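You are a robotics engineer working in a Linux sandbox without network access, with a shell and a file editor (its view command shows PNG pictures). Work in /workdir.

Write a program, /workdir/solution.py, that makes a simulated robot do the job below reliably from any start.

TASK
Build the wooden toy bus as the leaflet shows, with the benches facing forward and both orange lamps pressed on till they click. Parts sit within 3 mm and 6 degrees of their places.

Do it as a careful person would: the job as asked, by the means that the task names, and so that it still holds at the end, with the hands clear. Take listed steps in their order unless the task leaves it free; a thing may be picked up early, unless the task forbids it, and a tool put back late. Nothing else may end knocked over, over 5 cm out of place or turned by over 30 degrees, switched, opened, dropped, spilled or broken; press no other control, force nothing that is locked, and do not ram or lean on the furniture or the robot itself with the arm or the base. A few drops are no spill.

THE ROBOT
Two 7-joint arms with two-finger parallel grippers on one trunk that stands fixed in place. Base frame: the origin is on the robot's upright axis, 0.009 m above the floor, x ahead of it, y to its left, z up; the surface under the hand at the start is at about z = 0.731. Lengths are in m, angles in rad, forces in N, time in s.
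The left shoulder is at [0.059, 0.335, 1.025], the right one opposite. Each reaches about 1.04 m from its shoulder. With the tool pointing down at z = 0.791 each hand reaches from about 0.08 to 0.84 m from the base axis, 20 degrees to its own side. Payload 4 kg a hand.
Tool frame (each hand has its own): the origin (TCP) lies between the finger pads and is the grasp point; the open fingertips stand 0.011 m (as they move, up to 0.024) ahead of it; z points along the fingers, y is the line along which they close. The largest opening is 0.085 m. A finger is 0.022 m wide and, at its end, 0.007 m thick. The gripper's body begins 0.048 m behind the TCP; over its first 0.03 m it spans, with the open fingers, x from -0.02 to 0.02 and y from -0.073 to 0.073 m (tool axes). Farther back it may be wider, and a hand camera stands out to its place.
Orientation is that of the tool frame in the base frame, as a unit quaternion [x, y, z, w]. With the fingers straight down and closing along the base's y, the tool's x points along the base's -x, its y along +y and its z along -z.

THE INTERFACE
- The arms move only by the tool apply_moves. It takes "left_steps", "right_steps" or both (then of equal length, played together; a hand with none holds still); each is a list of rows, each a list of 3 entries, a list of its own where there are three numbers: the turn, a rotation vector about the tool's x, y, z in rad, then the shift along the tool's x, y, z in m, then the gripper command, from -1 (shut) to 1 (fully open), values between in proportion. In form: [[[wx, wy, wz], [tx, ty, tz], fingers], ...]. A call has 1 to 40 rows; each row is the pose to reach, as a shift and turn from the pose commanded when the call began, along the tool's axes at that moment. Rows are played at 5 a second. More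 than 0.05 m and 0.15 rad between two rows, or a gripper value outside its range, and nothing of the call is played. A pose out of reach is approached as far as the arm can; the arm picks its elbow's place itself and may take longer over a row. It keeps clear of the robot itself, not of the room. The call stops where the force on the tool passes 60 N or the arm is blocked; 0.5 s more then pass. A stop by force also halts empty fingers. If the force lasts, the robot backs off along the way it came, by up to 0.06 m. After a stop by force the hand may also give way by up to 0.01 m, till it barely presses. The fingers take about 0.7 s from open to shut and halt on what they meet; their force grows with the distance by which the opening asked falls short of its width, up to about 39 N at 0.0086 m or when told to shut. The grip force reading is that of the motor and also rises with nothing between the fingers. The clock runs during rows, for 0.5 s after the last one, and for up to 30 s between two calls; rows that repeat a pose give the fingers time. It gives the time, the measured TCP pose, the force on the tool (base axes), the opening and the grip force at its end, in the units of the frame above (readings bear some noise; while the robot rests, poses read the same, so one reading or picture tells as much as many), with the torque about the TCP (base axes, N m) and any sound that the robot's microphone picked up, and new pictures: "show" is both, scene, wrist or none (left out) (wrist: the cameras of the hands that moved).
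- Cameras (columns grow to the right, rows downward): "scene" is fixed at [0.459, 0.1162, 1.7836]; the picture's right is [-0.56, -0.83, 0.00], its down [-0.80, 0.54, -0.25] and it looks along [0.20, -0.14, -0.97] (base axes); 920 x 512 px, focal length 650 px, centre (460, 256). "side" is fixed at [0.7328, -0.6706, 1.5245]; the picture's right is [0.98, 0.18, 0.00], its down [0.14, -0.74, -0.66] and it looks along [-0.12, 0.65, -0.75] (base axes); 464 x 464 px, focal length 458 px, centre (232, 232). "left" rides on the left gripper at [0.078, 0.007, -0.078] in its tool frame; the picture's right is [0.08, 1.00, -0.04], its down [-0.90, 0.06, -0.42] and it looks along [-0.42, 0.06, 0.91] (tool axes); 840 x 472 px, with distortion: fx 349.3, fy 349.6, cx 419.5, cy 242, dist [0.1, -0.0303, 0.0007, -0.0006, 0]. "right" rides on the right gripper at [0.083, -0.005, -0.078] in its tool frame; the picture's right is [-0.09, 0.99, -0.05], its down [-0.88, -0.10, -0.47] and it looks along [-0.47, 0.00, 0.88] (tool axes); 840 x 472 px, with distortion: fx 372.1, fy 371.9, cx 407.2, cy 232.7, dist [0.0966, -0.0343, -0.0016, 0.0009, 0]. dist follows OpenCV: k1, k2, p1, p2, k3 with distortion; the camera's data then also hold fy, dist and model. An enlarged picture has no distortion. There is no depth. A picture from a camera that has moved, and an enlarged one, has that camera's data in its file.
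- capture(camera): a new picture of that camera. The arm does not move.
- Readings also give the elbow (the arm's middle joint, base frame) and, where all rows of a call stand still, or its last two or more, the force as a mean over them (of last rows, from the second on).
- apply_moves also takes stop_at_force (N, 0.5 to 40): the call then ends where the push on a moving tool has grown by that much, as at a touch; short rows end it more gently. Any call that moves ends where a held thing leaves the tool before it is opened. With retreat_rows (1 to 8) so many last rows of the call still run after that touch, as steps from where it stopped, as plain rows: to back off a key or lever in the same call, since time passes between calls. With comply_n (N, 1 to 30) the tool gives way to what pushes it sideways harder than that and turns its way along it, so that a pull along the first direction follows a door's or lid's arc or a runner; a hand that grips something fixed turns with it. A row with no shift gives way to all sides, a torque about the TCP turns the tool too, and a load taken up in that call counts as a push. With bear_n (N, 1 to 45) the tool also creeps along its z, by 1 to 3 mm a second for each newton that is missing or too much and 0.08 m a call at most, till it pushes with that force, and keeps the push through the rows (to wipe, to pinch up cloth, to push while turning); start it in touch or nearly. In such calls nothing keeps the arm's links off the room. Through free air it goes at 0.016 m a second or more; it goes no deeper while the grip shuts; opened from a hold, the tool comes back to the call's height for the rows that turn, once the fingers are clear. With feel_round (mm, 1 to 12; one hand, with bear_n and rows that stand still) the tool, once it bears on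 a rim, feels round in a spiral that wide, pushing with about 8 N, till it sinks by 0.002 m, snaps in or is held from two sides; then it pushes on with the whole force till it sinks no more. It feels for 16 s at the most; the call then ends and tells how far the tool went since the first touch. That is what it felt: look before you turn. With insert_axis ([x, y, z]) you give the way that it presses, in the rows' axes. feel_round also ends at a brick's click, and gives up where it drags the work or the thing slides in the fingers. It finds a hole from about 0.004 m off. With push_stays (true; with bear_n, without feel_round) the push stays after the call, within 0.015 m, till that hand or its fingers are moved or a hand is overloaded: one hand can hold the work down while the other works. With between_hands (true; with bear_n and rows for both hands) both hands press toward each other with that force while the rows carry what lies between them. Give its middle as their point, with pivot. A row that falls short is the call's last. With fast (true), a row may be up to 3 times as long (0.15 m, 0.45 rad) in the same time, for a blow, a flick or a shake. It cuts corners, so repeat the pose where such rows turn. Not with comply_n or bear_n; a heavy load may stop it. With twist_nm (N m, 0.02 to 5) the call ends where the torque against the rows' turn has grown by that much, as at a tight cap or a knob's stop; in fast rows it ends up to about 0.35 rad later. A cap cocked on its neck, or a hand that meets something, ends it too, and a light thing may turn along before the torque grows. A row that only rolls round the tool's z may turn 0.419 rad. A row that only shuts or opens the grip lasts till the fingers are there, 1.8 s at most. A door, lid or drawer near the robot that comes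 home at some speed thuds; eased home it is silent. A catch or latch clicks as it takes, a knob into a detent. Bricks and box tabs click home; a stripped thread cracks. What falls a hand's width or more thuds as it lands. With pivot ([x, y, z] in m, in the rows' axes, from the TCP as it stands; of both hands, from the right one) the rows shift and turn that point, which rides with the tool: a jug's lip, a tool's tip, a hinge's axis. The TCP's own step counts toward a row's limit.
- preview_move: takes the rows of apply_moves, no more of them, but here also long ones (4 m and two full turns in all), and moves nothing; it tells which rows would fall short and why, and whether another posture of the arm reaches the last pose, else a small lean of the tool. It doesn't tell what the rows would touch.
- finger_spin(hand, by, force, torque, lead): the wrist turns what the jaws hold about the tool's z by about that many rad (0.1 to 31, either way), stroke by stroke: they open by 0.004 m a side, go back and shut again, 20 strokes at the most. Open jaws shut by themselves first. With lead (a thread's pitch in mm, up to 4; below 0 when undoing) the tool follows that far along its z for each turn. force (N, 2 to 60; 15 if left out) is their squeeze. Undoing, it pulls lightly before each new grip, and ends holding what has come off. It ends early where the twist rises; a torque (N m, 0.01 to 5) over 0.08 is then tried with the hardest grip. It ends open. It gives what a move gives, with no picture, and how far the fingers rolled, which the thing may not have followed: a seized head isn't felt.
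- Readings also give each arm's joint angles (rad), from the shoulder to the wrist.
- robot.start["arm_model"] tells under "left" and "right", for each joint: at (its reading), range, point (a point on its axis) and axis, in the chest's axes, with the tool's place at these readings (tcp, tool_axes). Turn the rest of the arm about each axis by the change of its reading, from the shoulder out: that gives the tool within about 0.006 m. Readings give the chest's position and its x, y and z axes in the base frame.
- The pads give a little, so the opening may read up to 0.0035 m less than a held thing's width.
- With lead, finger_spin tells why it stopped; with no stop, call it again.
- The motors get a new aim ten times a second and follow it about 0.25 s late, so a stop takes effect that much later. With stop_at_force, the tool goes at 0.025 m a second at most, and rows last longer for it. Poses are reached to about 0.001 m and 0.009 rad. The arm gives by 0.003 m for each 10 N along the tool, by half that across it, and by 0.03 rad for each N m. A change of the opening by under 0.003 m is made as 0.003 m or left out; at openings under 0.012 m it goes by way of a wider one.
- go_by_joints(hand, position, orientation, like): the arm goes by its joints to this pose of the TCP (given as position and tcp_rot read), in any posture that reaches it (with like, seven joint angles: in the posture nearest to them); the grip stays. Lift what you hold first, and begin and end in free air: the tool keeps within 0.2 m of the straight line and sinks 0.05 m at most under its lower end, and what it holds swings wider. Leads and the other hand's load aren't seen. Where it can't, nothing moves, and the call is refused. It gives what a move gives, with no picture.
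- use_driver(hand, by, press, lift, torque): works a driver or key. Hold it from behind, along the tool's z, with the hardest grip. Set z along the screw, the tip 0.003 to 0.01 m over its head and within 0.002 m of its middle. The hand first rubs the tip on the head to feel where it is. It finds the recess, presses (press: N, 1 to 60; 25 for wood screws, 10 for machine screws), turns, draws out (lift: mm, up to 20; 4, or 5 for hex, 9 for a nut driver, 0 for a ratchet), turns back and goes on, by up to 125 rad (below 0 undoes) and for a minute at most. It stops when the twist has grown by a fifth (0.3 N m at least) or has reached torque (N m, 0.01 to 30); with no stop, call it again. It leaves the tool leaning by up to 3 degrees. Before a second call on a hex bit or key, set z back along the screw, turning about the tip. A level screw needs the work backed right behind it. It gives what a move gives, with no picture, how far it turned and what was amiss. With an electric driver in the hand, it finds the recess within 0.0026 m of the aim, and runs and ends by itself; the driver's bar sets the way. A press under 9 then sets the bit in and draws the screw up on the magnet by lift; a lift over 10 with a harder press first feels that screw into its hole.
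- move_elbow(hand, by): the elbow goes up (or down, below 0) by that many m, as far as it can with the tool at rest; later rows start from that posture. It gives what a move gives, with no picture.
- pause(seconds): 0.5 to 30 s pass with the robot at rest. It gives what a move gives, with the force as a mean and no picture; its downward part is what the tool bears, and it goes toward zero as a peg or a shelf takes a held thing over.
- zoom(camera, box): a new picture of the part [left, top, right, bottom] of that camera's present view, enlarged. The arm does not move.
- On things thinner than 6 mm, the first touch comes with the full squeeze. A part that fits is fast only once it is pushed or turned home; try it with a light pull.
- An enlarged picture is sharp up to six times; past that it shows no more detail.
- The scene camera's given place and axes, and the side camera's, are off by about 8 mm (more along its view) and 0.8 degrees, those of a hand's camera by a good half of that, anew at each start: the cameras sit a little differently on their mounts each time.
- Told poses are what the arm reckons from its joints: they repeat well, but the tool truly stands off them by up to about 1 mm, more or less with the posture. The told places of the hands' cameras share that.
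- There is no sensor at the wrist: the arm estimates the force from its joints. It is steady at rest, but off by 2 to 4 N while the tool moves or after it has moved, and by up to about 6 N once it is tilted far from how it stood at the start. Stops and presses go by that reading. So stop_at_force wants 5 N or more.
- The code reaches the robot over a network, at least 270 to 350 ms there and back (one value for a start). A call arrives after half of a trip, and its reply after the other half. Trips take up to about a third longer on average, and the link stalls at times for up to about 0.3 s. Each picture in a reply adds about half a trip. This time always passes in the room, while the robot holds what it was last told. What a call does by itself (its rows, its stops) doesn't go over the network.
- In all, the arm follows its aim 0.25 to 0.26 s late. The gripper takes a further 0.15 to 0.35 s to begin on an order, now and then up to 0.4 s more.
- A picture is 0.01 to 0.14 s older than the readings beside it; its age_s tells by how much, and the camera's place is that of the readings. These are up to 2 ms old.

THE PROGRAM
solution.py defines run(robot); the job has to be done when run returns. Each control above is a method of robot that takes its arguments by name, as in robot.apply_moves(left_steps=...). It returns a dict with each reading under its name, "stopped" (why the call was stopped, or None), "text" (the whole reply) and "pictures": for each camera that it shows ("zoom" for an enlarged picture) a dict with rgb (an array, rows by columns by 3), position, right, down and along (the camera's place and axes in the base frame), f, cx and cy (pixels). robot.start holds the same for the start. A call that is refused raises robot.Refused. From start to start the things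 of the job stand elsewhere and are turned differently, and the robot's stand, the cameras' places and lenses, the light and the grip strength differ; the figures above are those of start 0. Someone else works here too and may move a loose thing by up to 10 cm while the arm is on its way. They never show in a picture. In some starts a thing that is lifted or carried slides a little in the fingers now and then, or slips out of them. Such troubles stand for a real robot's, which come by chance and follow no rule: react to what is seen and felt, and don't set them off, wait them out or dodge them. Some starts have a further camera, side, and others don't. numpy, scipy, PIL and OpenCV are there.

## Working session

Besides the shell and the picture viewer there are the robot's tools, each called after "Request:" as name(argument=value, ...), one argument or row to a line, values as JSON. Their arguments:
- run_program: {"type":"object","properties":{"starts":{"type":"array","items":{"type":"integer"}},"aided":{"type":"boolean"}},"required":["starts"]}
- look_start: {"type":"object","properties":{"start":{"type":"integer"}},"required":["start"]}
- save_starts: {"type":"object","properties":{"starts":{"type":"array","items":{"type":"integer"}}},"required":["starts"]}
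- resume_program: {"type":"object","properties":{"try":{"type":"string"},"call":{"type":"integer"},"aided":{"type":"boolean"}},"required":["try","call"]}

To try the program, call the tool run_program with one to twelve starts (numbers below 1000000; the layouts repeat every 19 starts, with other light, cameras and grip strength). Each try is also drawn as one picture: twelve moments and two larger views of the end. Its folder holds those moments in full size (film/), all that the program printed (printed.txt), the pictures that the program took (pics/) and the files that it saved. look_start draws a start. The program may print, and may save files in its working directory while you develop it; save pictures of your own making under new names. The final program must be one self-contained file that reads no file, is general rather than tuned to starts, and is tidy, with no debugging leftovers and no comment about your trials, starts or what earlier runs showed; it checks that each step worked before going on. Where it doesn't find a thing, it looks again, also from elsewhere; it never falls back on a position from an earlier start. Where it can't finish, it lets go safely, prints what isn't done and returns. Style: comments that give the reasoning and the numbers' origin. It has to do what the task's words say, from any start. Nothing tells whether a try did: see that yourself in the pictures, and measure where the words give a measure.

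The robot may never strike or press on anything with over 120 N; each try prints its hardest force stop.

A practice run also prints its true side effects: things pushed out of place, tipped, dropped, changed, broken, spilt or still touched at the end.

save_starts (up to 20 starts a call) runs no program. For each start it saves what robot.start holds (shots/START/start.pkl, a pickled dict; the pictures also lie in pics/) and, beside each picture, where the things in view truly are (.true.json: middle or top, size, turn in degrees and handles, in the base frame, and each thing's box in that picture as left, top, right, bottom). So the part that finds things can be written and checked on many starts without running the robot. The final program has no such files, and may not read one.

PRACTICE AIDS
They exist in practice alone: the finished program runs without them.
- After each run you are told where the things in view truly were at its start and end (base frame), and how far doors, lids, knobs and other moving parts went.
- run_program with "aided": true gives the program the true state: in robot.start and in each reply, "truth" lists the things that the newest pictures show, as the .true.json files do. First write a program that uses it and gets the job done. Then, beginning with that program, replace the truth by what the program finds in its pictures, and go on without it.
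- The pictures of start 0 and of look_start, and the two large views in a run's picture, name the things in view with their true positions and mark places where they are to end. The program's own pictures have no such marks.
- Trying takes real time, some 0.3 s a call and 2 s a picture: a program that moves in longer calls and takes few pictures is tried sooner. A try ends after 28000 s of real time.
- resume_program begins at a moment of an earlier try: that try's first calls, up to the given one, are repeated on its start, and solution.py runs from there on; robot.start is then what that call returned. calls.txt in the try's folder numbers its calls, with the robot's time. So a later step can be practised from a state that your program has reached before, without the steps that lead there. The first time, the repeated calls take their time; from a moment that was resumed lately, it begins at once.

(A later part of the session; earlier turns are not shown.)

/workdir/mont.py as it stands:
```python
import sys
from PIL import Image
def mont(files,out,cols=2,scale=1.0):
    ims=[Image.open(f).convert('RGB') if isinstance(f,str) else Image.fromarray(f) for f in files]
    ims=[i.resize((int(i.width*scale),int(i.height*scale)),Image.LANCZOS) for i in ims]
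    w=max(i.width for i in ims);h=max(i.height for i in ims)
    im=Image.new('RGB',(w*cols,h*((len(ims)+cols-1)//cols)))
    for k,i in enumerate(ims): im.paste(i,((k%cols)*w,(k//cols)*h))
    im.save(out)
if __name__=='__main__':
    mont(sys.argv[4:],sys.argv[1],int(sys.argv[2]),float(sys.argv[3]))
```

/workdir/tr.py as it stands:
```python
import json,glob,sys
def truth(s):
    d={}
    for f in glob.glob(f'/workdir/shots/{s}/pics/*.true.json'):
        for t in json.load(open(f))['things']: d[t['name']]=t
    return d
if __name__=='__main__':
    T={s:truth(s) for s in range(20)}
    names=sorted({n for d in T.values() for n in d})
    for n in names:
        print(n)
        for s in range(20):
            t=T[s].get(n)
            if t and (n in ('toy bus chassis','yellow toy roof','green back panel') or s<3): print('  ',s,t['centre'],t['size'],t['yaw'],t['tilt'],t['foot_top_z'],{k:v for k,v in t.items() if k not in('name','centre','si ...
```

```bash
cd /workdir && cat src/80_job.py dev/hooks.py dev/debug.py dev/sn.py mk.sh
```

```text
# ---------------------------------------------------------------------------
# The job
# ---------------------------------------------------------------------------

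ATTEMPTS = 12  # For each part; one that has to be gripped anew takes two.


class Builder:
    def __init__(self, robot):
        self.arms = [Arm(robot, side) for side in ("left", "right")]
        self.cameras = {arm: Camera(robot, arm.side, arm) for arm in self.arms}
        self.scene = Camera(robot, "scene")
        self.place = Workplace()
        self.pilot = Pilot(self.arms, self.place)

    # -- Looking around --

    def get_bearings(self):
        """Measure the table's height, the kit's size and the cameras' errors on the chassis."""
        place = self.place
        self.pilot.park()
        view = self.scene.shoot()
        place.find_table(view)
        chassis = next(filter(None, map(place.find_chassis, itertools.chain([view], self.sweep()))), None)
        if chassis is None:
            raise Setback("the chassis is not to be seen")
        place.things["chassis"] = chassis
        place.find_leaflet(view)
        paper = view.sample(view.rgb, view.skin(place.things["leaflet"], [])[0])
        if len(paper):
            self.scene.balance(np.percentile(paper, 70, axis=0), np.ones(3))
        view = self.scene.shoot()
        shots = [(self.scene, view)]
        for arm in self.arms[::-1]:
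            camera = self.cameras[arm]
            # Only views that differ in distance, turn and lean tell the errors apart.
            views = [camera.shoot() for stand in ((0.38, 1.5, (0.3, 0.1, 0.5)), (0.27, 3.1, (0.1, 0.3)),
                                                  (0.34, 4.6, (0.65, 0.45, 0.2)))
                     if self.pilot.look_from(camera, chassis.middle, *stand)]
            camera.balance(table_colour(views or [camera.shoot()]), table_colour([view]))
            shots += [(camera, seen) for seen in views]
        sightings = []
        for camera, seen in shots:
            score, (found,) = locate([chassis], seen, [], FLOATING, 0.05)
            if score > LIKELY:
                sightings.append((camera, seen, found))
        if len(sightings) < 3:
            raise Setback("the hands' cameras do not find the chassis")
        chassis = place.things["chassis"] = calibrate(sightings)
        place.scale, place.table = chassis.scale, chassis.pose[2, 3] - chassis.scale * DECK_HEIGHT
        place.find_table(view)
        place.find_leaflet(view)

    def sweep(self, centre=(0.6, 0, 0)):
        """Views of the whole table from the hands' cameras, those around the centre first."""
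        level = self.place.table
        grid = np.array(list(itertools.product((0.52, 0.76), np.linspace(-0.54, 0.54, 5), [level])))
        for point in (np.array([*centre[:2], level]), *grid[np.argsort(length(grid - centre))]):
            camera = self.cameras[min(self.arms, key=lambda arm: length(point - arm.shoulder))]
            if self.pilot.look_from(camera, point, 0.38, 3.1, (0.1, 0.4, -0.2, 0.7)):
                yield camera.shoot()

    def survey(self):
        """Find all things anew: in the scene camera, and what that misses with the hands'."""
        place = self.place
        self.pilot.park()
        views = self.scene.overview()
        place.follow("chassis", views[:1])
        place.find_rack(views)
        for name in place.loose():
            place.find_part(name, views)
        missing = [name for name in place.loose() if name not in place.things]
        for view in self.sweep(place.last_seen) if missing else ():
            if "rack" not in place.things:
                place.find_rack([view])
            missing = [name for name in missing
                       if name in place.loose() and place.find_part(name, [view]) < SURE]
            if not missing:
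                break

    # -- Taking and setting down --

    def approach(self, name):
        """Bring a hand over the part; gives a plan made from what its camera sees there."""
        place = self.place
        if name not in place.things:
            raise Setback(f"the {name} is nowhere to be seen")
        plan = plan_move(place, self.arms, name)
        for _ in range(4):
            arm, camera = plan.arm, self.cameras[plan.arm]
            self.pilot.descend(arm, plan.pick, FAR)
            view = camera.shoot()
            place.watch(name, view)
            corners = place.things[name].corners()
            close = camera.shoot(np.vstack([corners + 0.015 * way for way in (X, -X, Y, -Y)]))
            if place.confirm(name, close):
                view = close
            elif place.find_part(name, [view]) < SURE:
                raise Setback(f"the {name} is not where it was")
            plan = plan_move(place, self.arms, name, plan)
            change = twist_between(arm.aim, plan.pick.path[FAR])
            if view is close and length(change[:3]) < 0.03 and length(change[3:]) < 0.3 and plan.arm is arm:
                break
        return plan, view

    def pick(self, name):
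        """Take the part; gives the plan by which it was taken."""
        place = self.place
        plan, far = self.approach(name)
        arm, route, body, others = plan.arm, plan.pick, place.things[name], place.without(name)
        self.pilot.descend(arm, route, NEAR)
        near = self.cameras[arm].shoot(body.corners())
        found, = fit([body], [far, near], others, place.freedom(name), 3 * MM)
        if edge_agreement([found], [near], others) < FAINT:
            place.lose(name)
            raise Setback(f"the {name} is not where it was")
        place.things[name] = found
        low = found.pose @ inverse(body.pose) @ route.path[-1]
        floor = hand(low, plan.grip.width).corners()[:, 2].min() - place.table
        route = corrected(route, shifted(low, max(0, MM - floor) * Z))
        hover, low = route.path[HOVER:]
        arm.way_back = route.path[::-1]
        if not arm.play(straight(arm.aim, hover, 0.005) + straight(hover, low, 0.005), stop_at_force=10):
            raise Setback(f"the fingers met something at the {name}")
        arm.set_opening(0)
        if abs(arm.width - plan.grip.width) > 4 * MM:
            arm.set_opening(route.opening)
            raise Setback(f"the fingers did not close on the {name} as they should")
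        place.lose(name)
        place.held, arm.load = name, [found.at(inverse(plan.grip.pose))]
        arm.rise()
        return plan

    def measure_grip(self, arm):
        """See how the part truly sits in the fingers; gives the picture, blinded by the part."""
        view = self.cameras[arm].shoot()
        found = fit_in_hand(view.blinds.pop(), arm.pose, view, self.place.without())
        arm.load = moved([found], inverse(arm.pose))
        view.blinds.append(found)
        return view

    def let_go(self, arm, opening):
        self.place.held, arm.load = None, []
        arm.set_opening(max(opening, 0.0125))  # To a smaller one, the fingers go by way of a wider.

    def set_down(self, name, plan):
        """Lay the part on the table, to be gripped anew."""
        arm, route, place = plan.arm, plan.put, self.place
        self.pilot.descend(arm, route, FAR)
        place.watch(name, self.measure_grip(arm))
        if Obstacles(place).gaps(route.body).min() < 5 * MM:
            raise Setback(f"the place for the {name} is no longer free")
        route = corrected(route, route.body.pose @ inverse(arm.load[0].pose))
        self.pilot.descend(arm, route, HOVER)
        arm.play(straight(arm.aim, route.path[-1], 2 * MM), stop_at_force=8)
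        self.let_go(arm, route.opening)
        place.things[name] = route.body
        arm.rise()

    # -- Mounting --

    def measure_bus(self, name, views):
        """Place the bus by what the part is to sit on."""
        members = ["roof" if SEATS[name][2] == ROOF_TOP else "chassis"]
        if name == "roof":
            members += ["back panel", "windscreen"]
        if self.place.follow("chassis", views, members) < LIKELY:
            raise Setback("the bus is not where it was")

    def insert(self, name, plan, tolerance):
        """Line the part up in pictures that show it together with the bus, and lower it by feel.

        It is let go only if it has come within the tolerance of its seat.
        """
        place, part, arm, route = self.place, PARTS[name], plan.arm, plan.put
        views = []
        for stage in (FAR, HOVER):
            self.pilot.descend(arm, route, stage)
            views.append(self.measure_grip(arm))
            self.measure_bus(name, views)
            seat = part.nearest_alike(place.seat(name).pose, route.body.pose)
            route = corrected(route, seat @ inverse(arm.load[0].pose))
        low, depth = route.path[-1], part.depth * place.scale
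        above = shifted(low, (depth + 0.004) * Z)
        arm.way_back, arm.clicked = route.path[::-1], False
        arm.play(straight(arm.aim, above, 0.004) + [above] + straight(above, low, 2 * MM), stop_at_force=8)
        if arm.pose[2, 3] - low[2, 3] > 1.5 * MM:
            arm.bear_down(8)
        if arm.pose[2, 3] - low[2, 3] > depth - 3 * MM:
            arm.bear_down(10, feel_round=3)
        if arm.pose[2, 3] - low[2, 3] > tolerance:
            raise Setback(f"the {name} did not go home")
        if part is LAMP and not arm.clicked:
            arm.bear_down(25)
        self.let_go(arm, route.opening)
        arm.go(straight(arm.aim, route.path[HOVER], 0.008))
        return route

    def press(self, name):
        """Press a lamp with the shut fingertips, harder and harder until it clicks."""
        place, seat = self.place, self.place.seat(name)
        top = place.scale * LAMP.shape.corners[:, 2].max()
        tips = Grip(0, downward(0, (top + fingertip(0)) * Z), 0)
        station = Station(LAMP, self.arms, [tips], Obstacles(place, name), seat, 0.012, 0)
        arm = station.best_arm()
        if not arm:
            raise Setback(f"no hand reaches the {name}")
        self.pilot.descend(arm, station.route(self.arms.index(arm), 0)._replace(opening=0), HOVER)
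        arm.clicked = False
        for force in (20, 32, 45):  # Push fits take up to 45 N.
            arm.bear_down(force)
            if arm.clicked:
                break
        arm.rise()
        if not arm.clicked:
            raise Setback(f"the {name} did not click")

    def inspect(self, name, arm, route):
        """Make sure that the part sits in its place, from further off if there is doubt."""
        views = []
        for stage in (FAR, NEAR):
            arm.go(straight(arm.aim, route.path[stage], 0.03))
            views.append(self.cameras[arm].shoot())
            self.measure_bus(name, views)
            if self.place.seated(name, views):
                return
        raise Setback(f"the {name} does not sit in its place")

    def check_hands(self):
        """Note it if a part has slipped out."""
        for arm in self.arms:
            if arm.load:
                self.place.last_seen = arm.pose[:3, 3]
                arm.set_opening(0)
                if arm.width < EMPTY:
                    self.place.held, arm.load = None, []

    def mount(self, name):
        """Bring one part to its seat, whatever goes amiss on the way."""
        place, setbacks, in_doubt = self.place, 0, False
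        for _ in range(ATTEMPTS):
            try:
                if in_doubt:
                    self.check_hands()
                    self.survey()
                    in_doubt = False
                plan = plan_move(place, self.arms, name) if place.held else self.pick(name)
                if not plan.final:
                    self.set_down(name, plan)
                    continue
                # A part that has slid in the fingers is home early; so the demand eases with each try.
                route = self.insert(name, plan, min(3 + setbacks, 6) * MM)
                if not plan.arm.clicked:
                    self.inspect(name, plan.arm, route)
                    if PARTS[name] is LAMP:
                        self.press(name)
                place.things[name] = place.seat(name)
                place.riders["chassis"].append(name)
                return
            except Setback as setback:
                print(f"Looking again: {setback}.")
                setbacks, in_doubt = setbacks + 1, True
        raise Setback(f"the {name} could not be mounted")

    def finish(self):
        """Lay down what a hand still holds, and take the hands away."""
        self.check_hands()
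        for arm in self.arms:
            for body in arm.load:
                obstacles = Obstacles(self.place)
                spots = free_spots(self.place, body, obstacles, arm.shoulder + 0.45 * X)
                poses = (downward(yaw, (*spot, obstacles.top + 0.15)) for spot in spots for yaw in range(6))
                pose = next(pose for pose in poses if arm.postures(pose))
                self.pilot.send(arm, pose, arm.postures(pose)[0])
                arm.way_back = [pose]
                low = shifted(pose, (obstacles.table + 0.03 - pose[2, 3]) * Z)
                arm.play(straight(pose, low, 0.005), stop_at_force=7)
                self.let_go(arm, arm.width + 0.02)
        self.pilot.park()


def run(robot):
    builder = Builder(robot)
    try:
        builder.get_bearings()
        builder.survey()
        for name in SEATS:
            builder.mount(name)
    except (Setback, robot.Refused) as trouble:
        undone = [name for name in SEATS if name not in builder.place.riders["chassis"]]
        print(f"Stopped, as {trouble}. Not mounted: {', '.join(undone)}.")
    try:
        builder.finish()
    except (Setback, robot.Refused) as trouble:
        print(f"The hands are not clear: {trouble}.")
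wrap(None,'plan_move',lambda P,pl,arms,n,*a:log('plan',n,P.arm.side,f'{P.cost:.1f} w{P.grip.width*1e3:.0f} o{P.pick.opening*1e3:.0f} lean {ln(P.pick.path[-1]) if P.pick.path else "-"}/{ln(P.put.path[-1])}','' if P.final else 'RELAY',f'{D.dt:.0f}s'))
wrap(None,'calibrate',lambda b,S:log('calib',len(S),round(b.scale,4),b.pose[:3,3]*1e3,round(b.pose[2,3]-b.scale*DECK_HEIGHT,4),[round(float(agreement([b],[s[1]],[])),2) for s in S]))
def th(w,n): return [w.things[n]] if n in w.things else []
wrap(Workplace,'find_part',lambda r,w,n,V:(r<SURE or (D.dt>.5 and D.n>30)) and log('find',n,f'{r:.2f} {D.dt:.0f}s',w.things[n].middle*1e3 if n in w.things else '',snap('find '+n,V[0],th(w,n),w.without(n))))
wrap(Builder,'survey',lambda r,b:log('survey done',f'{D.dt:.0f}s'))
wrap(Builder,'mount',lambda r,b,n:log('MOUNTED',n,f'wall {time.time()-D.w:.0f} cpu {time.process_time():.0f}'))
def sc(w,n,V): return f'{edge_agreement(th(w,n),V,w.without(n)):.2f}/{agreement(th(w,n),V,w.without(n)):.2f}' if th(w,n) else 'LOST'
wrap(Workplace,'confirm',lambda r,w,n,v:log(' confirm',sc(w,n,[v]),snap('confirm '+n,v,th(w,n),w.without(n))))
wrap(Workplace,'seated',lambda r,w,n,V:log(' seated',r,tw(w.seat(n).pose,D.fit[0].pose),sc(w,n,V),snap('seated '+n,V[-1],D.fit,w.without(n))))
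def afit(r,B,V,O,*a):
    D.fit=r
    if sys._getframe(2).f_code.co_name=='pick': log(' near',tw(B[0].pose,r[0].pose),f'{edge_agreement(r,V[-1:],O):.2f}',snap('near',V[-1],r,O))
wrap(None,'fit',afit)
wrap(Builder,'pick',lambda P,b,n:log(' picked width',round(P.arm.width*1e3,1),round(P.grip.width*1e3,1)))
wrap(None,'fit_in_hand',lambda r,b,t,v,O:log(' grip',tw(inverse(t)@b.pose,inverse(t)@r.pose),f'{edge_agreement([r],[v],O):.2f}',snap('grip',v,[r],O)))
_follow=Workplace.follow
def follow(w,n,V,members=None,**k):
    m=members or w.group(n);old=w.things[m[0]].pose;r=_follow(w,n,V,members,**k)
    log(' follow',m[0],tw(old,w.things[m[0]].pose),f'{r:.2f}',snap('follow '+n,V[-1],[w.things[x] for x in m],w.without(*m)));return r
Workplace.follow=follow
wrap(Arm,'play',lambda r,arm,path,*a,**k:('stop_at_force' in k or 'bear_n' in k) and log('  guarded' if 'stop_at_force' in k else f'  bear {k["bear_n"]}',r,tw(path[-1],arm.pose),arm.reply[arm.side+'_ft_force']))
_init=Builder.__init__
def init(s,r): _init(s,r);D.b=s
Builder.__init__=init
ATTEMPTS=6
_run=run
def run(robot):
    so=sys.stdout;sys.stdout=open('log.txt','w')
    try: _run(Spy(robot))
    finally:
        sys.stdout.close();sys.stdout=so;L=open('log.txt').read().split('\n')
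        print('\n'.join([l[:110] for l in L if l and l[0]!='['][:12]+[l for l in L if 'MOUNTED' in l][-1:]))


# ======== dev wrapper ========
import pickle,time,sys,os
np.set_printoptions(precision=1,suppress=True,linewidth=200)
D=type('D',(),{})();D.n=0;D.t=0;D.k=0;D.truth={};D.b=None
D.w=time.time()
def log(*a): print(f'[{D.n} {D.t:.0f}]',*a,flush=True)
class Spy:
    def __init__(s,r): s.r=r;s.start=r.start;s.Refused=r.Refused
    def __getattr__(s,n):
        def f(**k):
            try: r=getattr(s.r,n)(**k)
            except s.Refused as e: log('REFUSED',n,e);raise
            D.n+=1;D.t=r.get('t',D.t)
            for t in r.get('truth',[]): D.truth[t['name']]=t
            if n not in('zoom','capture'):
                x=[l for l in r['text'].split('\n') if l.strip() and not l.startswith(('t:','left_','right_','chest')) and 'allow a turn' not in l]
                if r['stopped'] or x: log('  >',n,{a:b for a,b in k.items() if a in('bear_n','feel_round','stop_at_force')},' / '.join(x)[:330])
            return r
        return f
def wrap(owner,name,after):
    g=globals();f=g[name] if owner is None else getattr(owner,name)
    def w(*a,**k):
        t=time.time();r=f(*a,**k);D.dt=time.time()-t;after(r,*a,**k);return r
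    if owner is None: g[name]=w
    else: setattr(owner,name,w)
def snap(tag,v,bodies,others=()):
    im=np.uint8(np.clip(v.rgb*255,0,255));raw=cv2.imencode('.jpg',im[...,::-1],[1,97,cv2.IMWRITE_JPEG_SAMPLING_FACTOR,cv2.IMWRITE_JPEG_SAMPLING_FACTOR_444])[1];D.k+=1
    P=D.b.place;nm=lambda b:next((n for n,p in PARTS.items() if p.shape is b.shape),None) or {id(CHASSIS):'chassis',id(RACK):'rack',id(LEAFLET):'leaflet'}.get(id(b.shape),round(b.shape.blocks[0].corners[:,1].min()*2,4))
    ser=lambda B:[(nm(b),b.pose,b.scale) for b in B]
    with open('snaps.pkl','ab') as f: pickle.dump(dict(k=D.k,n=D.n,tag=tag,jpg=raw,pose=v.pose,f=v.focal,c=v.centre,bodies=ser(bodies),others=ser(others),blinds=ser(v.blinds),table=P.table),f)
    return f'#{D.k}'
def ln(p): return round(np.degrees(np.arccos(np.clip(-p[2,2],-1,1))))
def tw(a,b): return twist_between(a,b)*1e3
from lib import *
def mk(L):
    out=[]
    for n,p,s in L:
        sh={'chassis':CHASSIS,'rack':RACK,'leaflet':LEAFLET}.get(n) or (PARTS[n].shape if n in PARTS else hand_shape(round(abs(n)*1e3)))
        b=Body(sh,p,s);b.name=n;out.append(b)
    return out
def load(run):
    S={}
    with open(glob.glob(f'/workdir/runs/{run}*/snaps.pkl')[0],'rb') as f:
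        while 1:
            try: d=pickle.load(f);S[d['k']]=d
            except EOFError: return S
def get(d):
    v=View(np.float32(cv2.imdecode(d['jpg'],1)[...,::-1]/255),d['pose'],d['f'],d['c'],mk(d['blinds']))
    return v,mk(d['bodies']),mk(d['others'])
def crop(v,B,O,size=500,m=1.3,draw=True,label=''):
    if B:
        p=np.clip(v.project(np.vstack([b.corners() for b in B])),0,v.size);c=(p.min(0)+p.max(0))/2;h=np.maximum(np.ptp(p,axis=0),20)*m/2
    else: c=v.size/2;h=v.size/2
    h=np.minimum(h,v.size/2);W=np.array([size,int(size*.7)]);k=(W/2/h).min()
    M=np.array([[k,0,W[0]/2-k*c[0]],[0,k,W[1]/2-k*c[1]]])
    v2=View(cv2.warpAffine(v.rgb,M,tuple(W),flags=cv2.INTER_CUBIC),v.pose,v.focal*k,M@[*v.centre,1],v.blinds)
    im=overlay(v2,B,O) if draw else u8(v2.rgb)
    cv2.putText(im,label,(3,14),0,.5,(255,255,255),1,cv2.LINE_AA);return im
def sheet(ims,cols=2,out='/tmp/o.png'):
    ims=ims+[ims[0]*0]*(-len(ims)%cols)
    cv2.imwrite(out,np.vstack([np.hstack(ims[i:i+cols]) for i in range(0,len(ims),cols)])[...,::-1])
if __name__=='__main__':
    S=load(sys.argv[1]);ims=[];cols=int(sys.argv[2])
    for a in sys.argv[3:]:
        d=S[int(a.rstrip('rw'))];v,B,O=get(d);ims.append(crop(v,B,O,1200//cols if cols>1 else 900,4 if 'w' in a else 1.3,'r' not in a,a+' '+d['tag']))
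    sheet(ims,cols)
#!/bin/sh
cd /workdir; if [ "$1" = final ]; then cat src/*.py > solution.py; else cat src/*.py dev/debug.py dev/hooks.py $@ > solution.py; fi; python3 -c "import ast;ast.parse(open('solution.py').read())"
```

```bash
cd /workdir && cat dev/lib.py dev/ed.py dev/p5.py; ls runs
```

```text
import os
os.environ["OPENBLAS_NUM_THREADS"]="1"
import glob,pickle,sys,os
sys.path.insert(0,'/workdir')
for f in sorted(glob.glob('/workdir/src/*.py')): exec(compile(open(f).read(),f,'exec'))
from tr import truth
from mont import mont
np.set_printoptions(precision=2,suppress=True,linewidth=200)
def rectify(v,pose,xr,yr,ppm=4,ax=(0,1),grid=10):
    xs=np.arange(xr[0],xr[1],1/ppm);ys=np.arange(yr[1],yr[0],-1/ppm)
    P=np.zeros((len(ys),len(xs),3));P[...,ax[0]]=xs*MM;P[...,ax[1]]=ys[:,None]*MM
    im=u8(v.sample(v.rgb,apply(pose,P)));o=im.copy()
    if grid:
        for x in range(-400,400,grid):
            u=int(round((x-xr[0])*ppm));cv2.line(o,(u,0),(u,len(ys)),(255,255,255) if x else (0,255,255),1)
            w=int(round((yr[1]-x)*ppm));cv2.line(o,(0,w),(len(xs),w),(255,255,255) if x else (0,255,255),1)
        im=cv2.addWeighted(im,.7,o,.3,0)
        for x in range(-400,400,2*grid):
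            cv2.putText(im,str(x),(int((x-xr[0])*ppm)-8,10),0,.35,(255,255,0));cv2.putText(im,str(x),(0,int((yr[1]-x)*ppm)+3),0,.35,(255,255,0))
    return im
def overlay(v,bodies,others=(),im=None):
    im=u8(v.rgb) if im is None else im
    for b in bodies:
        p,a,bold=v.edges(b,[*others,*bodies]);bold=bold>.5
        for u,bo in zip(v.project(p),bold):
            if abs(u).max()<5000: cv2.circle(im,(int(u[0]*8),int(u[1]*8)),7,(0,255,255) if bo else (255,0,255),-1,cv2.LINE_AA,3)
    return im
def tool(r,side): return frame(Rotation.from_quat(r[side+'_tcp_rot']).as_matrix(),r[side+'_position'])

def u8(x): return np.uint8(np.clip(x*255,0,255))
def mkview(p,mount=np.eye(4),gain=None):
    im=p['rgb'].reshape(-1,3)[::7].astype(float);g=(im[:,1]>im[:,0]*1.02)&(im[:,1]>im[:,2])
    if gain is None: gain=1.
    return View(np.clip(p['rgb']*gain/255,0,1).astype(np.float32),camera_pose(p)@mount,p['f'],np.array([p['cx'],p['cy']])-.5)
TN={'chassis':'toy bus chassis','bonnet':'blue toy bonnet','back panel':'green back panel','windscreen':'white windscreen frame','ladder':'orange toy ladder','grille':'silver toy grille','sign':'red roof sign','roof':'yellow toy roof','drum':'red toy drum','trunk':'brown toy trunk','bale':'toy coffee bale','churn':'silver toy churn',**{c+' bench':c+' toy bench' for c in('red','green','blue','yellow')}}
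class FakeCam:
    def __init__(s,n): s.name=n;s.arm=n!='scene';s.mount=np.eye(4);s.doubt=np.repeat([0.008,0.014],3)*(1 if n=='scene' else .6)
def lean(pose): return np.arccos(np.clip(-pose[2, 2], -1, 1))
def sub(f,a,b):
    import glob
    f=glob.glob(f'/workdir/src/{f}*')[0] if isinstance(f,int) else f
    s=open(f).read();assert s.count(a)==1,(f,a,s.count(a));open(f,'w').write(s.replace(a,b))
def between(f,a,b,new):
    import glob
    f=glob.glob(f'/workdir/src/{f}*')[0] if isinstance(f,int) else f
    s=open(f).read();assert s.count(a)==1,(f,a,s.count(a));i=s.index(a);j=s.index(b,i+1) if b else len(s);open(f,'w').write(s[:i]+new+s[j:])

def run(robot):
    np.set_printoptions(precision=2)
    print(robot.start.keys())
    r=Spy(robot)
    if 'arm_model' not in r.start: r.start={**r.start,'arm_model':AM}
    arm=Arm(r,'left');arm.opening=0
    log(arm.joints,arm.pose[:3,3],arm.reply['left_elbow'])
    p=shifted(arm.pose,np.array([-.1,0,.05]))
    log(arm.swing(p,arm.postures(p)[0]),arm.joints)
    arm.move(p);log(arm.joints)
    log(arm.swing(p,arm.postures(p)[0]),arm.joints)
    try: arm.read(r.go_by_joints(hand='left',position=(p[:3,3]+.02).tolist(),orientation=Rotation.from_matrix(p[:3,:3]).as_quat().tolist()));arm.aim=arm.pose
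    except r.Refused: pass
    s=-np.sign(arm.joints[6])
    for i in range(2):
        q=arm.aim@turn(1.2*s*Z)
        if not arm.rehearse(arm.joints,straight(arm.aim,q)): s=-s;q=arm.aim@turn(1.2*s*Z)
        arm.move(q);log('rolled',arm.joints,arm.reply['left_elbow'])
    for by in (.3,.3,-.03,.3):
        try:
            arm.read(r.move_elbow(hand='left',by=by));log('elbow',by,arm.joints,arm.reply['left_elbow'],tw(arm.aim,arm.pose))
        except r.Refused: pass
    arm.play([arm.aim]*2);log(tw(arm.aim,arm.pose))
002_start2
003_start2
004_start9
005_start9
006_start100
006_start101
006_start102
006_start103
006_start104
006_start95
006_start96
006_start97
006_start98
006_start99
007_start8
008_start8
009_start8
010_start8
011_start202
011_start205
```

```bash
cd /workdir && cut -c1-200 runs/011_start205/log.txt | head -190
```

```text
[17 57] calib 7 0.9748 [568.8 -92.2 791.1] 0.7482 [0.9, 0.79, 0.73, 0.79, 0.75, 0.76, 0.72]
[23 76]  follow chassis [ 0.2 -0.1 -0.1 -0.1 -0.4  0. ] 0.90 #1
[23 76] survey done 31s
[23 76] plan green bench right 0.3 w9 o25 lean 0/0  3s
[27 99]  confirm 0.92/0.92 #2
[27 99] plan green bench right 0.1 w9 o25 lean 0/0  0s
[29 102]  near [ 0.1 -0.  -0.1  0.1 -0.1  0.1] 0.88 #3
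[30 106]   guarded True [ 0.1  0.2  0.  -0.2 -0.1  0.2] [-1.2, 1.6, 0.7]
[32 111]  picked width 8.7 8.8
[35 123]  grip [ 0.4  0.2  0.2 -3.3 -6.   3.5] 0.84 #4
[35 123]  follow chassis [-0.4  0.2  0.8 -0.6  0.1 -0. ] 0.75 #5
[37 126]  grip [ 0.3 -0.  -0.5  1.5 15.8  1.5] 0.85 #6
[37 126]  follow chassis [ 0.1  0.3  0.  -1.8 -0.1 -0.7] 0.76 #7
[38 130]   guarded True [-0.3 -0.2  0.2 -1.8  2.4 -1. ] [-0.6, 1.4, 1.8]
[42 134]  follow chassis [ 0.1 -0.2 -0.2  1.7 -0.   1.1] 0.75 #8
[42 134]  seated True [  0.   -0.5   0.5 -13.4  -7.3  -1.5] 0.78/0.78 #9
[42 134] MOUNTED green bench wall 158 cpu 32
[42 134] plan red bench right 0.1 w9 o25 lean 0/0  3s
[46 157]  confirm 0.91/0.91 #10
[46 157] plan red bench right 0.1 w9 o25 lean 0/0  0s
[48 160]  near [-0.   0.1 -0.1 -0.1 -0.2  0.5] 0.92 #11
[49 164]   guarded True [ 0.1  0.6 -0.1  2.7 -0.5  0.1] [-1.7, 1.1, 0.7]
[51 168]  picked width 8.7 8.8
[54 185]  grip [ 0.3  0.1  0.4 -3.2 10.   2.8] 0.83 #12
[54 185]  follow chassis [ 0.2 -0.4 -0.3 -0.6 -0.  -0.2] 0.79 #13
[56 188]  grip [ 0.8 -0.1 -0.   1.3 15.4  2. ] 0.76 #14
[56 188]  follow chassis [ 0.   0.2  0.  -0.9  0.2 -0. ] 0.79 #15
[57 193]   guarded True [-0.   0.3  0.5 -2.   1.8 -1.7] [-1.1, 0.2, 0.9]
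[61 198]  follow chassis [-0.2 -0.1 -0.2  0.2  0.1 -0.4] 0.75 #16
[61 198]  seated True [ 0.3  0.   0.  -9.5 -3.9 -0.1] 0.77/0.77 #17
[61 198] MOUNTED red bench wall 228 cpu 38
[61 198] plan blue bench left 0.3 w9 o25 lean 0/0  2s
[66 217]  confirm 0.88/0.88 #18
[66 217] plan blue bench left 0.1 w9 o25 lean 0/0  0s
[68 220]  near [ 0.1 -0.2 -0.1 -0.3 -0.8 -1. ] 0.87 #19
[69 224]   guarded True [-0.1  0.  -0.5  2.9  0.2 -1.3] [-1.3, -0.7, 1.6]
[71 228]  picked width 8.7 8.8
[74 237]  grip [ -0.1   0.1   0.1  -0.  -16.5   2.3] 0.86 #20
[74 237]  follow chassis [ 0.1  0.  -0.1  0.9 -0.3 -1.4] 0.74 #21
[76 240]  grip [-0.2 -0.2  0.2  1.7 15.2  0.9] 0.84 #22
[76 240]  follow chassis [-0.1 -0.  -0.2  1.3  0.6 -0. ] 0.77 #23
[77 244]   guarded True [ 0.2  0.4  0.1 -0.3 -0.6 -2. ] [1.3, -1.1, 0.4]
[81 249]  follow chassis [-0.2  0.3  0.   0.1 -0.3 -0.9] 0.70 #24
[81 249]  seated True [ 0.2  0.2  0.5 -1.4  3.5  4.9] 0.83/0.83 #25
[81 249] MOUNTED blue bench wall 286 cpu 42
[81 249] plan yellow bench left 0.1 w9 o25 lean 0/0  3s
[85 258]  confirm 0.90/0.90 #26
[85 258] plan yellow bench left 0.1 w9 o25 lean 0/0  0s
[87 261]  near [ 0.1 -0.1  0.   0.  -0.2 -0.1] 0.88 #27
[88 265]   guarded True [-0.1  0.6 -0.3  1.1  2.3 -0.1] [0.4, -1.9, 0.9]
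[90 269]  picked width 8.7 8.8
[93 274]  grip [ 0.3  0.2  0.3 -0.6 -7.9  0.5] 0.84 #28
[93 274]  follow chassis [-0.3 -0.4  0.   0.4 -0.1  0.5] 0.65 #29
[95 277]  grip [ 0.3 -0.4  0.2  1.8 17.2  1.6] 0.82 #30
[95 277]  follow chassis [ 0.3 -0.  -0.   0.9  0.9 -0.2] 0.76 #31
[96 281]   guarded True [ 0.5 -0.5  0.5  1.9 -5.7  1.6] [0.3, -1.2, 1.9]
[100 286]  follow chassis [-0.3 -0.2  0.1  0.1 -0.2 -0.3] 0.63 #32
[100 286]  seated True [-0.  -0.5 -0.3 -9.4  1.6  4.2] 0.75/0.75 #33
[100 286] MOUNTED yellow bench wall 331 cpu 47
[100 286] plan left lamp right 2.4 w16 o32 lean 30/60  1s
[105 300]  confirm 0.88/0.88 #34
[105 300] plan left lamp right 2.3 w16 o32 lean 30/60  0s
[107 304]  near [-0.   0.1 -0.1 -0.   0.   1.2] 0.88 #35
[108 308]   guarded True [ 0.   0.1 -0.1 -2.8 -2.1 -1.7] [1.3, 2.3, 2.0]
[110 312]  picked width 15.6 15.6
[113 324]  grip [-0.3 -0.1  0.6  0.4 13.9 -0.1] 0.82 #36
[113 324]  follow chassis [ 0.6 -0.9 -0.3 -0.9 -0.   3.8] 0.80 #37
[115 327]  grip [ 0.  -0.1 -0.1  0.3 -6.2  0.2] 0.77 #38
[115 327]  follow chassis [ 0.2  0.4 -0.1  0.5 -0.6 -0.7] 0.83 #39
[116 332]   guarded True [ 0.3 -0.1  1.4 -0.  -0.9  1.7] [-2.1, 4.3, 4.2]
[117 334]   > apply_moves {'bear_n': 25} heard: snap
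[117 334]   bear 25 True [  0.1   2.7  -0.4  17.8 -11.2  10.1] [-3.9, 3.0, 24.7]
[119 338] MOUNTED left lamp wall 399 cpu 52
[119 338] plan right lamp right 2.6 w16 o32 lean 30/60  1s
[124 352]  confirm 0.89/0.89 #40
[124 352] plan right lamp right 2.6 w16 o32 lean 30/60  1s
[126 356]  near [ 0.   0.1 -0.1  0.   0.   2.1] 0.87 #41
[127 360]   guarded True [-0.2 -0.1 -0.3  1.9  4.1  2.4] [-1.8, 2.5, -2.1]
[129 364]  picked width 15.6 15.6
[132 376]  grip [ 0.5  0.2  0.5 -0.6  7.8 -0.3] 0.82 #42
[132 376]  follow chassis [-0.1 -1.2 -0.3 -0.8  0.3  0.2] 0.82 #43
[134 379]  grip [-0.2 -0.1 -0.2  0.3  0.  -0. ] 0.75 #44
[134 379]  follow chassis [ 0.   0.1 -0.1 -0.5  0.4  0.3] 0.87 #45
[135 383]   guarded True [ 0.1 -0.3  1.1  3.3 -1.1  1.1] [-1.8, 2.7, 1.7]
[136 385]   bear 25 True [ 0.5  1.9 -0.3 22.1  0.3  3.3] [-2.7, 2.5, 24.7]
[140 391]  follow chassis [ 0.1 -1.8 -0.   0.2  0.1  0.2] 0.78 #46
[140 391]  seated True [-0.4  0.6  0.5 -8.  -5.3 -2.3] 0.48/0.48 #47
[144 401]   bear 20 True [ 1.7  1.6 -9.7  0.3 -6.1  0.2] [-5.2, 0.8, 21.6]
[145 403]   bear 32 True [ 0.   1.  -0.2  1.6 -1.2  0. ] [-8.0, 0.0, 33.0]
[146 406]   bear 45 True [-0.1  0.7 -0.2  3.2 -2.4  0. ] [-11.1, 0.2, 44.7]
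[147 408]   > apply_moves {} heard: snap
[147 408] MOUNTED right lamp wall 500 cpu 56
[147 408] plan grille left 3.4 w8 o13 lean 60/60  4s
[151 432]  follow rack [-0.3 -1.3 -1.2  0.5  0.2  1.5] 0.79 #48
[152 432]  confirm 0.85/0.85 #49
[152 432] plan grille left 3.1 w8 o13 lean 60/60  3s
[154 439]  near [ 0.1 -0.  -0.   0.1  0.   1. ] 0.87 #50
[155 444]   guarded True [ 0.3  0.  -0.1  3.5 -1.9  3.1] [-0.1, -3.4, 3.1]
[157 449]  picked width 8.0 7.8
[160 454]  grip [-0.5 -0.   0.7 -1.3  1.   0. ] 0.86 #51
[160 454]  follow chassis [-0.5 -3.8  0.1  0.2  0.  -1.1] 0.79 #52
[162 457]  grip [-0.4 -0.1  0.1 -1.4 -6.  -0.1] 0.85 #53
[162 457]  follow chassis [ 0.   0.2 -0.1  0.6 -0.4  1.1] 0.85 #54
[163 462]   guarded True [ 0.3 -0.1 -0.  -2.9 -4.2  1. ] [0.2, -3.0, 3.1]
[167 466]  follow chassis [-0.3 -0.4  0.1  0.5  0.3 -0.4] 0.80 #55
[167 466]  seated True [0.3 0.2 0.  6.3 0.9 9.2] 0.83/0.83 #56
[167 466] MOUNTED grille wall 576 cpu 65
[167 466] plan bonnet left 0.9 w45 o61 lean 8/7  1s
[172 476]  confirm 0.87/0.87 #57
[172 476] plan bonnet left 0.7 w45 o61 lean 7/7  0s
[177 482]  confirm 0.93/0.93 #58
[177 482] plan bonnet left 0.7 w45 o61 lean 8/7  0s
[179 485]  near [-0.1 -0.2 -0.1  0.1 -0.1 -0.3] 0.93 #59
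[180 489]   guarded True [-0.3  0.3 -0.7 -1.  -0.3 -0.8] [0.5, -1.4, 2.4]
[182 494]  picked width 44.9 44.6
[185 498]  grip [-0.2 -0.1  0.2  1.1  1.5 -0.9] 0.87 #60
[185 498]  follow chassis [ 0.8 -0.3  0.3 -0.5 -0.1 -0.1] 0.80 #61
[187 500]  grip [ 0.8 -0.1 -0.3  0.1  4.5 -0.2] 0.86 #62
[187 500]  follow chassis [ 0.   0.3  0.2 -0.5 -0.6  0.7] 0.81 #63
[188 504]   guarded True [ 0.1  0.1 -0.3  7.7 -1.1  0.6] [0.6, -1.1, 2.0]
[192 509]  follow chassis [-0.  -0.9  0.  -0.1  0.1 -0.4] 0.63 #64
[192 509]  seated True [ -0.7  -0.3   0.4 -14.3  25.4  -9.6] 0.70/0.58 #65
[192 509] MOUNTED bonnet wall 637 cpu 69
[192 509] plan back panel left 0.3 w8 o24 lean 0/0  1s
[195 517]  follow rack [-0.7 -0.1  0.1 -0.2  2.   0.4] 0.72 #66
[196 517]  confirm 0.90/0.90 #67
[196 517] plan back panel left 0.1 w8 o24 lean 0/0  0s
[198 520]  near [ 0.   0.  -0.1  0.3  0.1 -0.2] 0.84 #68
[199 524]   guarded True [ 0.  -0.1 -0.6 -0.6  3.8  0.7] [0.7, -2.2, 0.9]
[201 528]  picked width 7.6 7.8
[204 532]  grip [ 0.6  0.1 -0.4  0.2  0.9 -1.5] 0.81 #69
[204 532]  follow chassis [-0.6  1.4  0.3  0.8 -0.  -2.7] 0.67 #70
[206 534]  grip [ -0.3   0.2  -1.    1.  -10.8   2.1] 0.88 #71
[206 534]  follow chassis [ 0.2 -0.2  0.1  0.7  0.5  0. ] 0.69 #72
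[207 538]   guarded True [-0.2 -0.2  0.6 -2.6  3.6  2.7] [-0.5, -1.1, 4.7]
[211 544]  follow chassis [-0.1 -0.3  0.   1.1 -0.  -0.5] 0.64 #73
[211 544]  seated True [ 0.3  0.2 -0.1  2.3 -9.2  3. ] 0.75/0.75 #74
[211 544] MOUNTED back panel wall 685 cpu 72
[211 544] plan windscreen left 1.2 w8 o16 lean 7/7  1s
[214 549]  follow rack [ 0.5  0.2  0.4  0.1 -0.3  0.4] 0.81 #75
[215 549]  confirm 0.91/0.91 #76
[215 549] plan windscreen left 1.1 w8 o16 lean 7/7  0s
[217 553]  near [-0.  -0.1  0.1 -0.8 -0.2 -1.4] 0.80 #77
[218 556]   guarded True [ 0.3  0.3 -0.3  2.8  1.5 -2.2] [-1.4, -2.1, 1.6]
[220 561]  picked width 7.6 7.8
[223 565]  grip [ 1.5  0.  -0.1  0.3  8.   0.3] 0.84 #78
[223 565]  follow chassis [ 0.1 -0.2 -0.5 -0.2  0.9  1.3] 0.72 #79
[225 568]  grip [ 0.1  0.1 -0.7  1.7  4.2  1.4] 0.86 #80
[225 568]  follow chassis [ 0.1 -0.3 -0.2  0.1  1.3 -0.2] 0.57 #81
[226 573]   guarded True [  0.5  -0.9   1.2   0.5 -11.9  -2.8] [2.2, -2.2, 3.3]
[230 578]  follow chassis [-0.5 -1.  -0.  -0.7  0.7  0. ] 0.68 #82
[230 578]  seated True [ 0.4  0.3  0.5  1.4 -4.9 -6. ] 0.75/0.75 #83
[230 578] MOUNTED windscreen wall 736 cpu 76
[230 578] plan roof right 0.5 w8 o24 lean 0/0  2s
[235 594]  confirm 0.91/0.91 #84
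[235 594] plan roof right 0.3 w8 o24 lean 0/0  0s
[237 598]  near [ 0.1 -0.  -0.3  0.9  0.7  0.5] 0.90 #85
[238 602]   guarded True [ 0.2 -0.1 -0.4 -0.5  0.5 -3.5] [-1.3, 0.2, 0.5]
[240 606]  picked width 7.6 7.8
[243 609]  grip [-0.1  0.2  0.6 -2.7  5.   3.1] 0.95 #86
[243 609]  follow chassis [0. 0. 0. 0. 0. 0.] 0.08 #87
Looking again: the bus is not where it was.
[250 644]  follow chassis [ 0.8  0.7  0.2  1.1 -0.7  2.8] 0.75 #88
[250 644]  follow rack [ 0.9  0.9  0.1 -0.6 -0.5  0.8] 0.62 #89
[250 644] survey done 14s
[250 644] plan roof right 3.2 w8 o0 lean -/0  0s
[253 653]  grip [ 0.1  0.   0.5 -2.1  0.3  0.1] 0.95 #90
[253 653]  follow chassis [0. 0. 0. 0. 0. 0.] 0.09 #91
Looking again: the bus is not where it was.
[260 676]  follow chassis [-0.   0.1  0.2  1.1 -0.6 -0.1] 0.76 #92
[260 676]  follow rack [ 0.  -0.   0.1 -0.5 -0.5  0.1] 0.62 #93
[260 676] survey done 14s
[260 676] plan roof right 3.2 w8 o0 lean -/1  0s
[263 685]  grip [-0.   0.1  0.2 -1.6 -1.2  0.2] 0.94 #94
[263 685]  follow chassis [0. 0. 0. 0. 0. 0.] 0.11 #95
Looking again: the bus is not where it was.
[270 710]  follow chassis [-0.   0.1  0.2  0.6 -0.5  0.1] 0.76 #96
[270 710]  follow rack [-0.  -0.   0.  -0.3 -0.3  0.3] 0.62 #97
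[270 710] survey done 13s
[270 710] plan roof right 3.2 w8 o0 lean -/1  0s
[273 719]  grip [-0.1 -0.  -0.2 -0.8  0.8 -0. ] 0.95 #98
[273 719]  follow chassis [0. 0. 0. 0. 0. 0.] 0.10 #99
Looking again: the bus is not where it was.
[280 742]  follow chassis [-0.   0.1  0.2  0.4 -0.5 -0. ] 0.76 #100
[280 742]  follow rack [-0.  -0.   0.  -0.3 -0.3 -0.5] 0.62 #101
[280 742] survey done 21s
[280 742] plan roof right 3.2 w8 o0 lean -/1  0s
[283 753]  grip [ 0.1 -0.   0.1 -0.8 -1.6  1.3] 0.95 #102
[283 753]  follow chassis [0. 0. 0. 0. 0. 0.] 0.11 #103
Looking again: the bus is not where it was.
```

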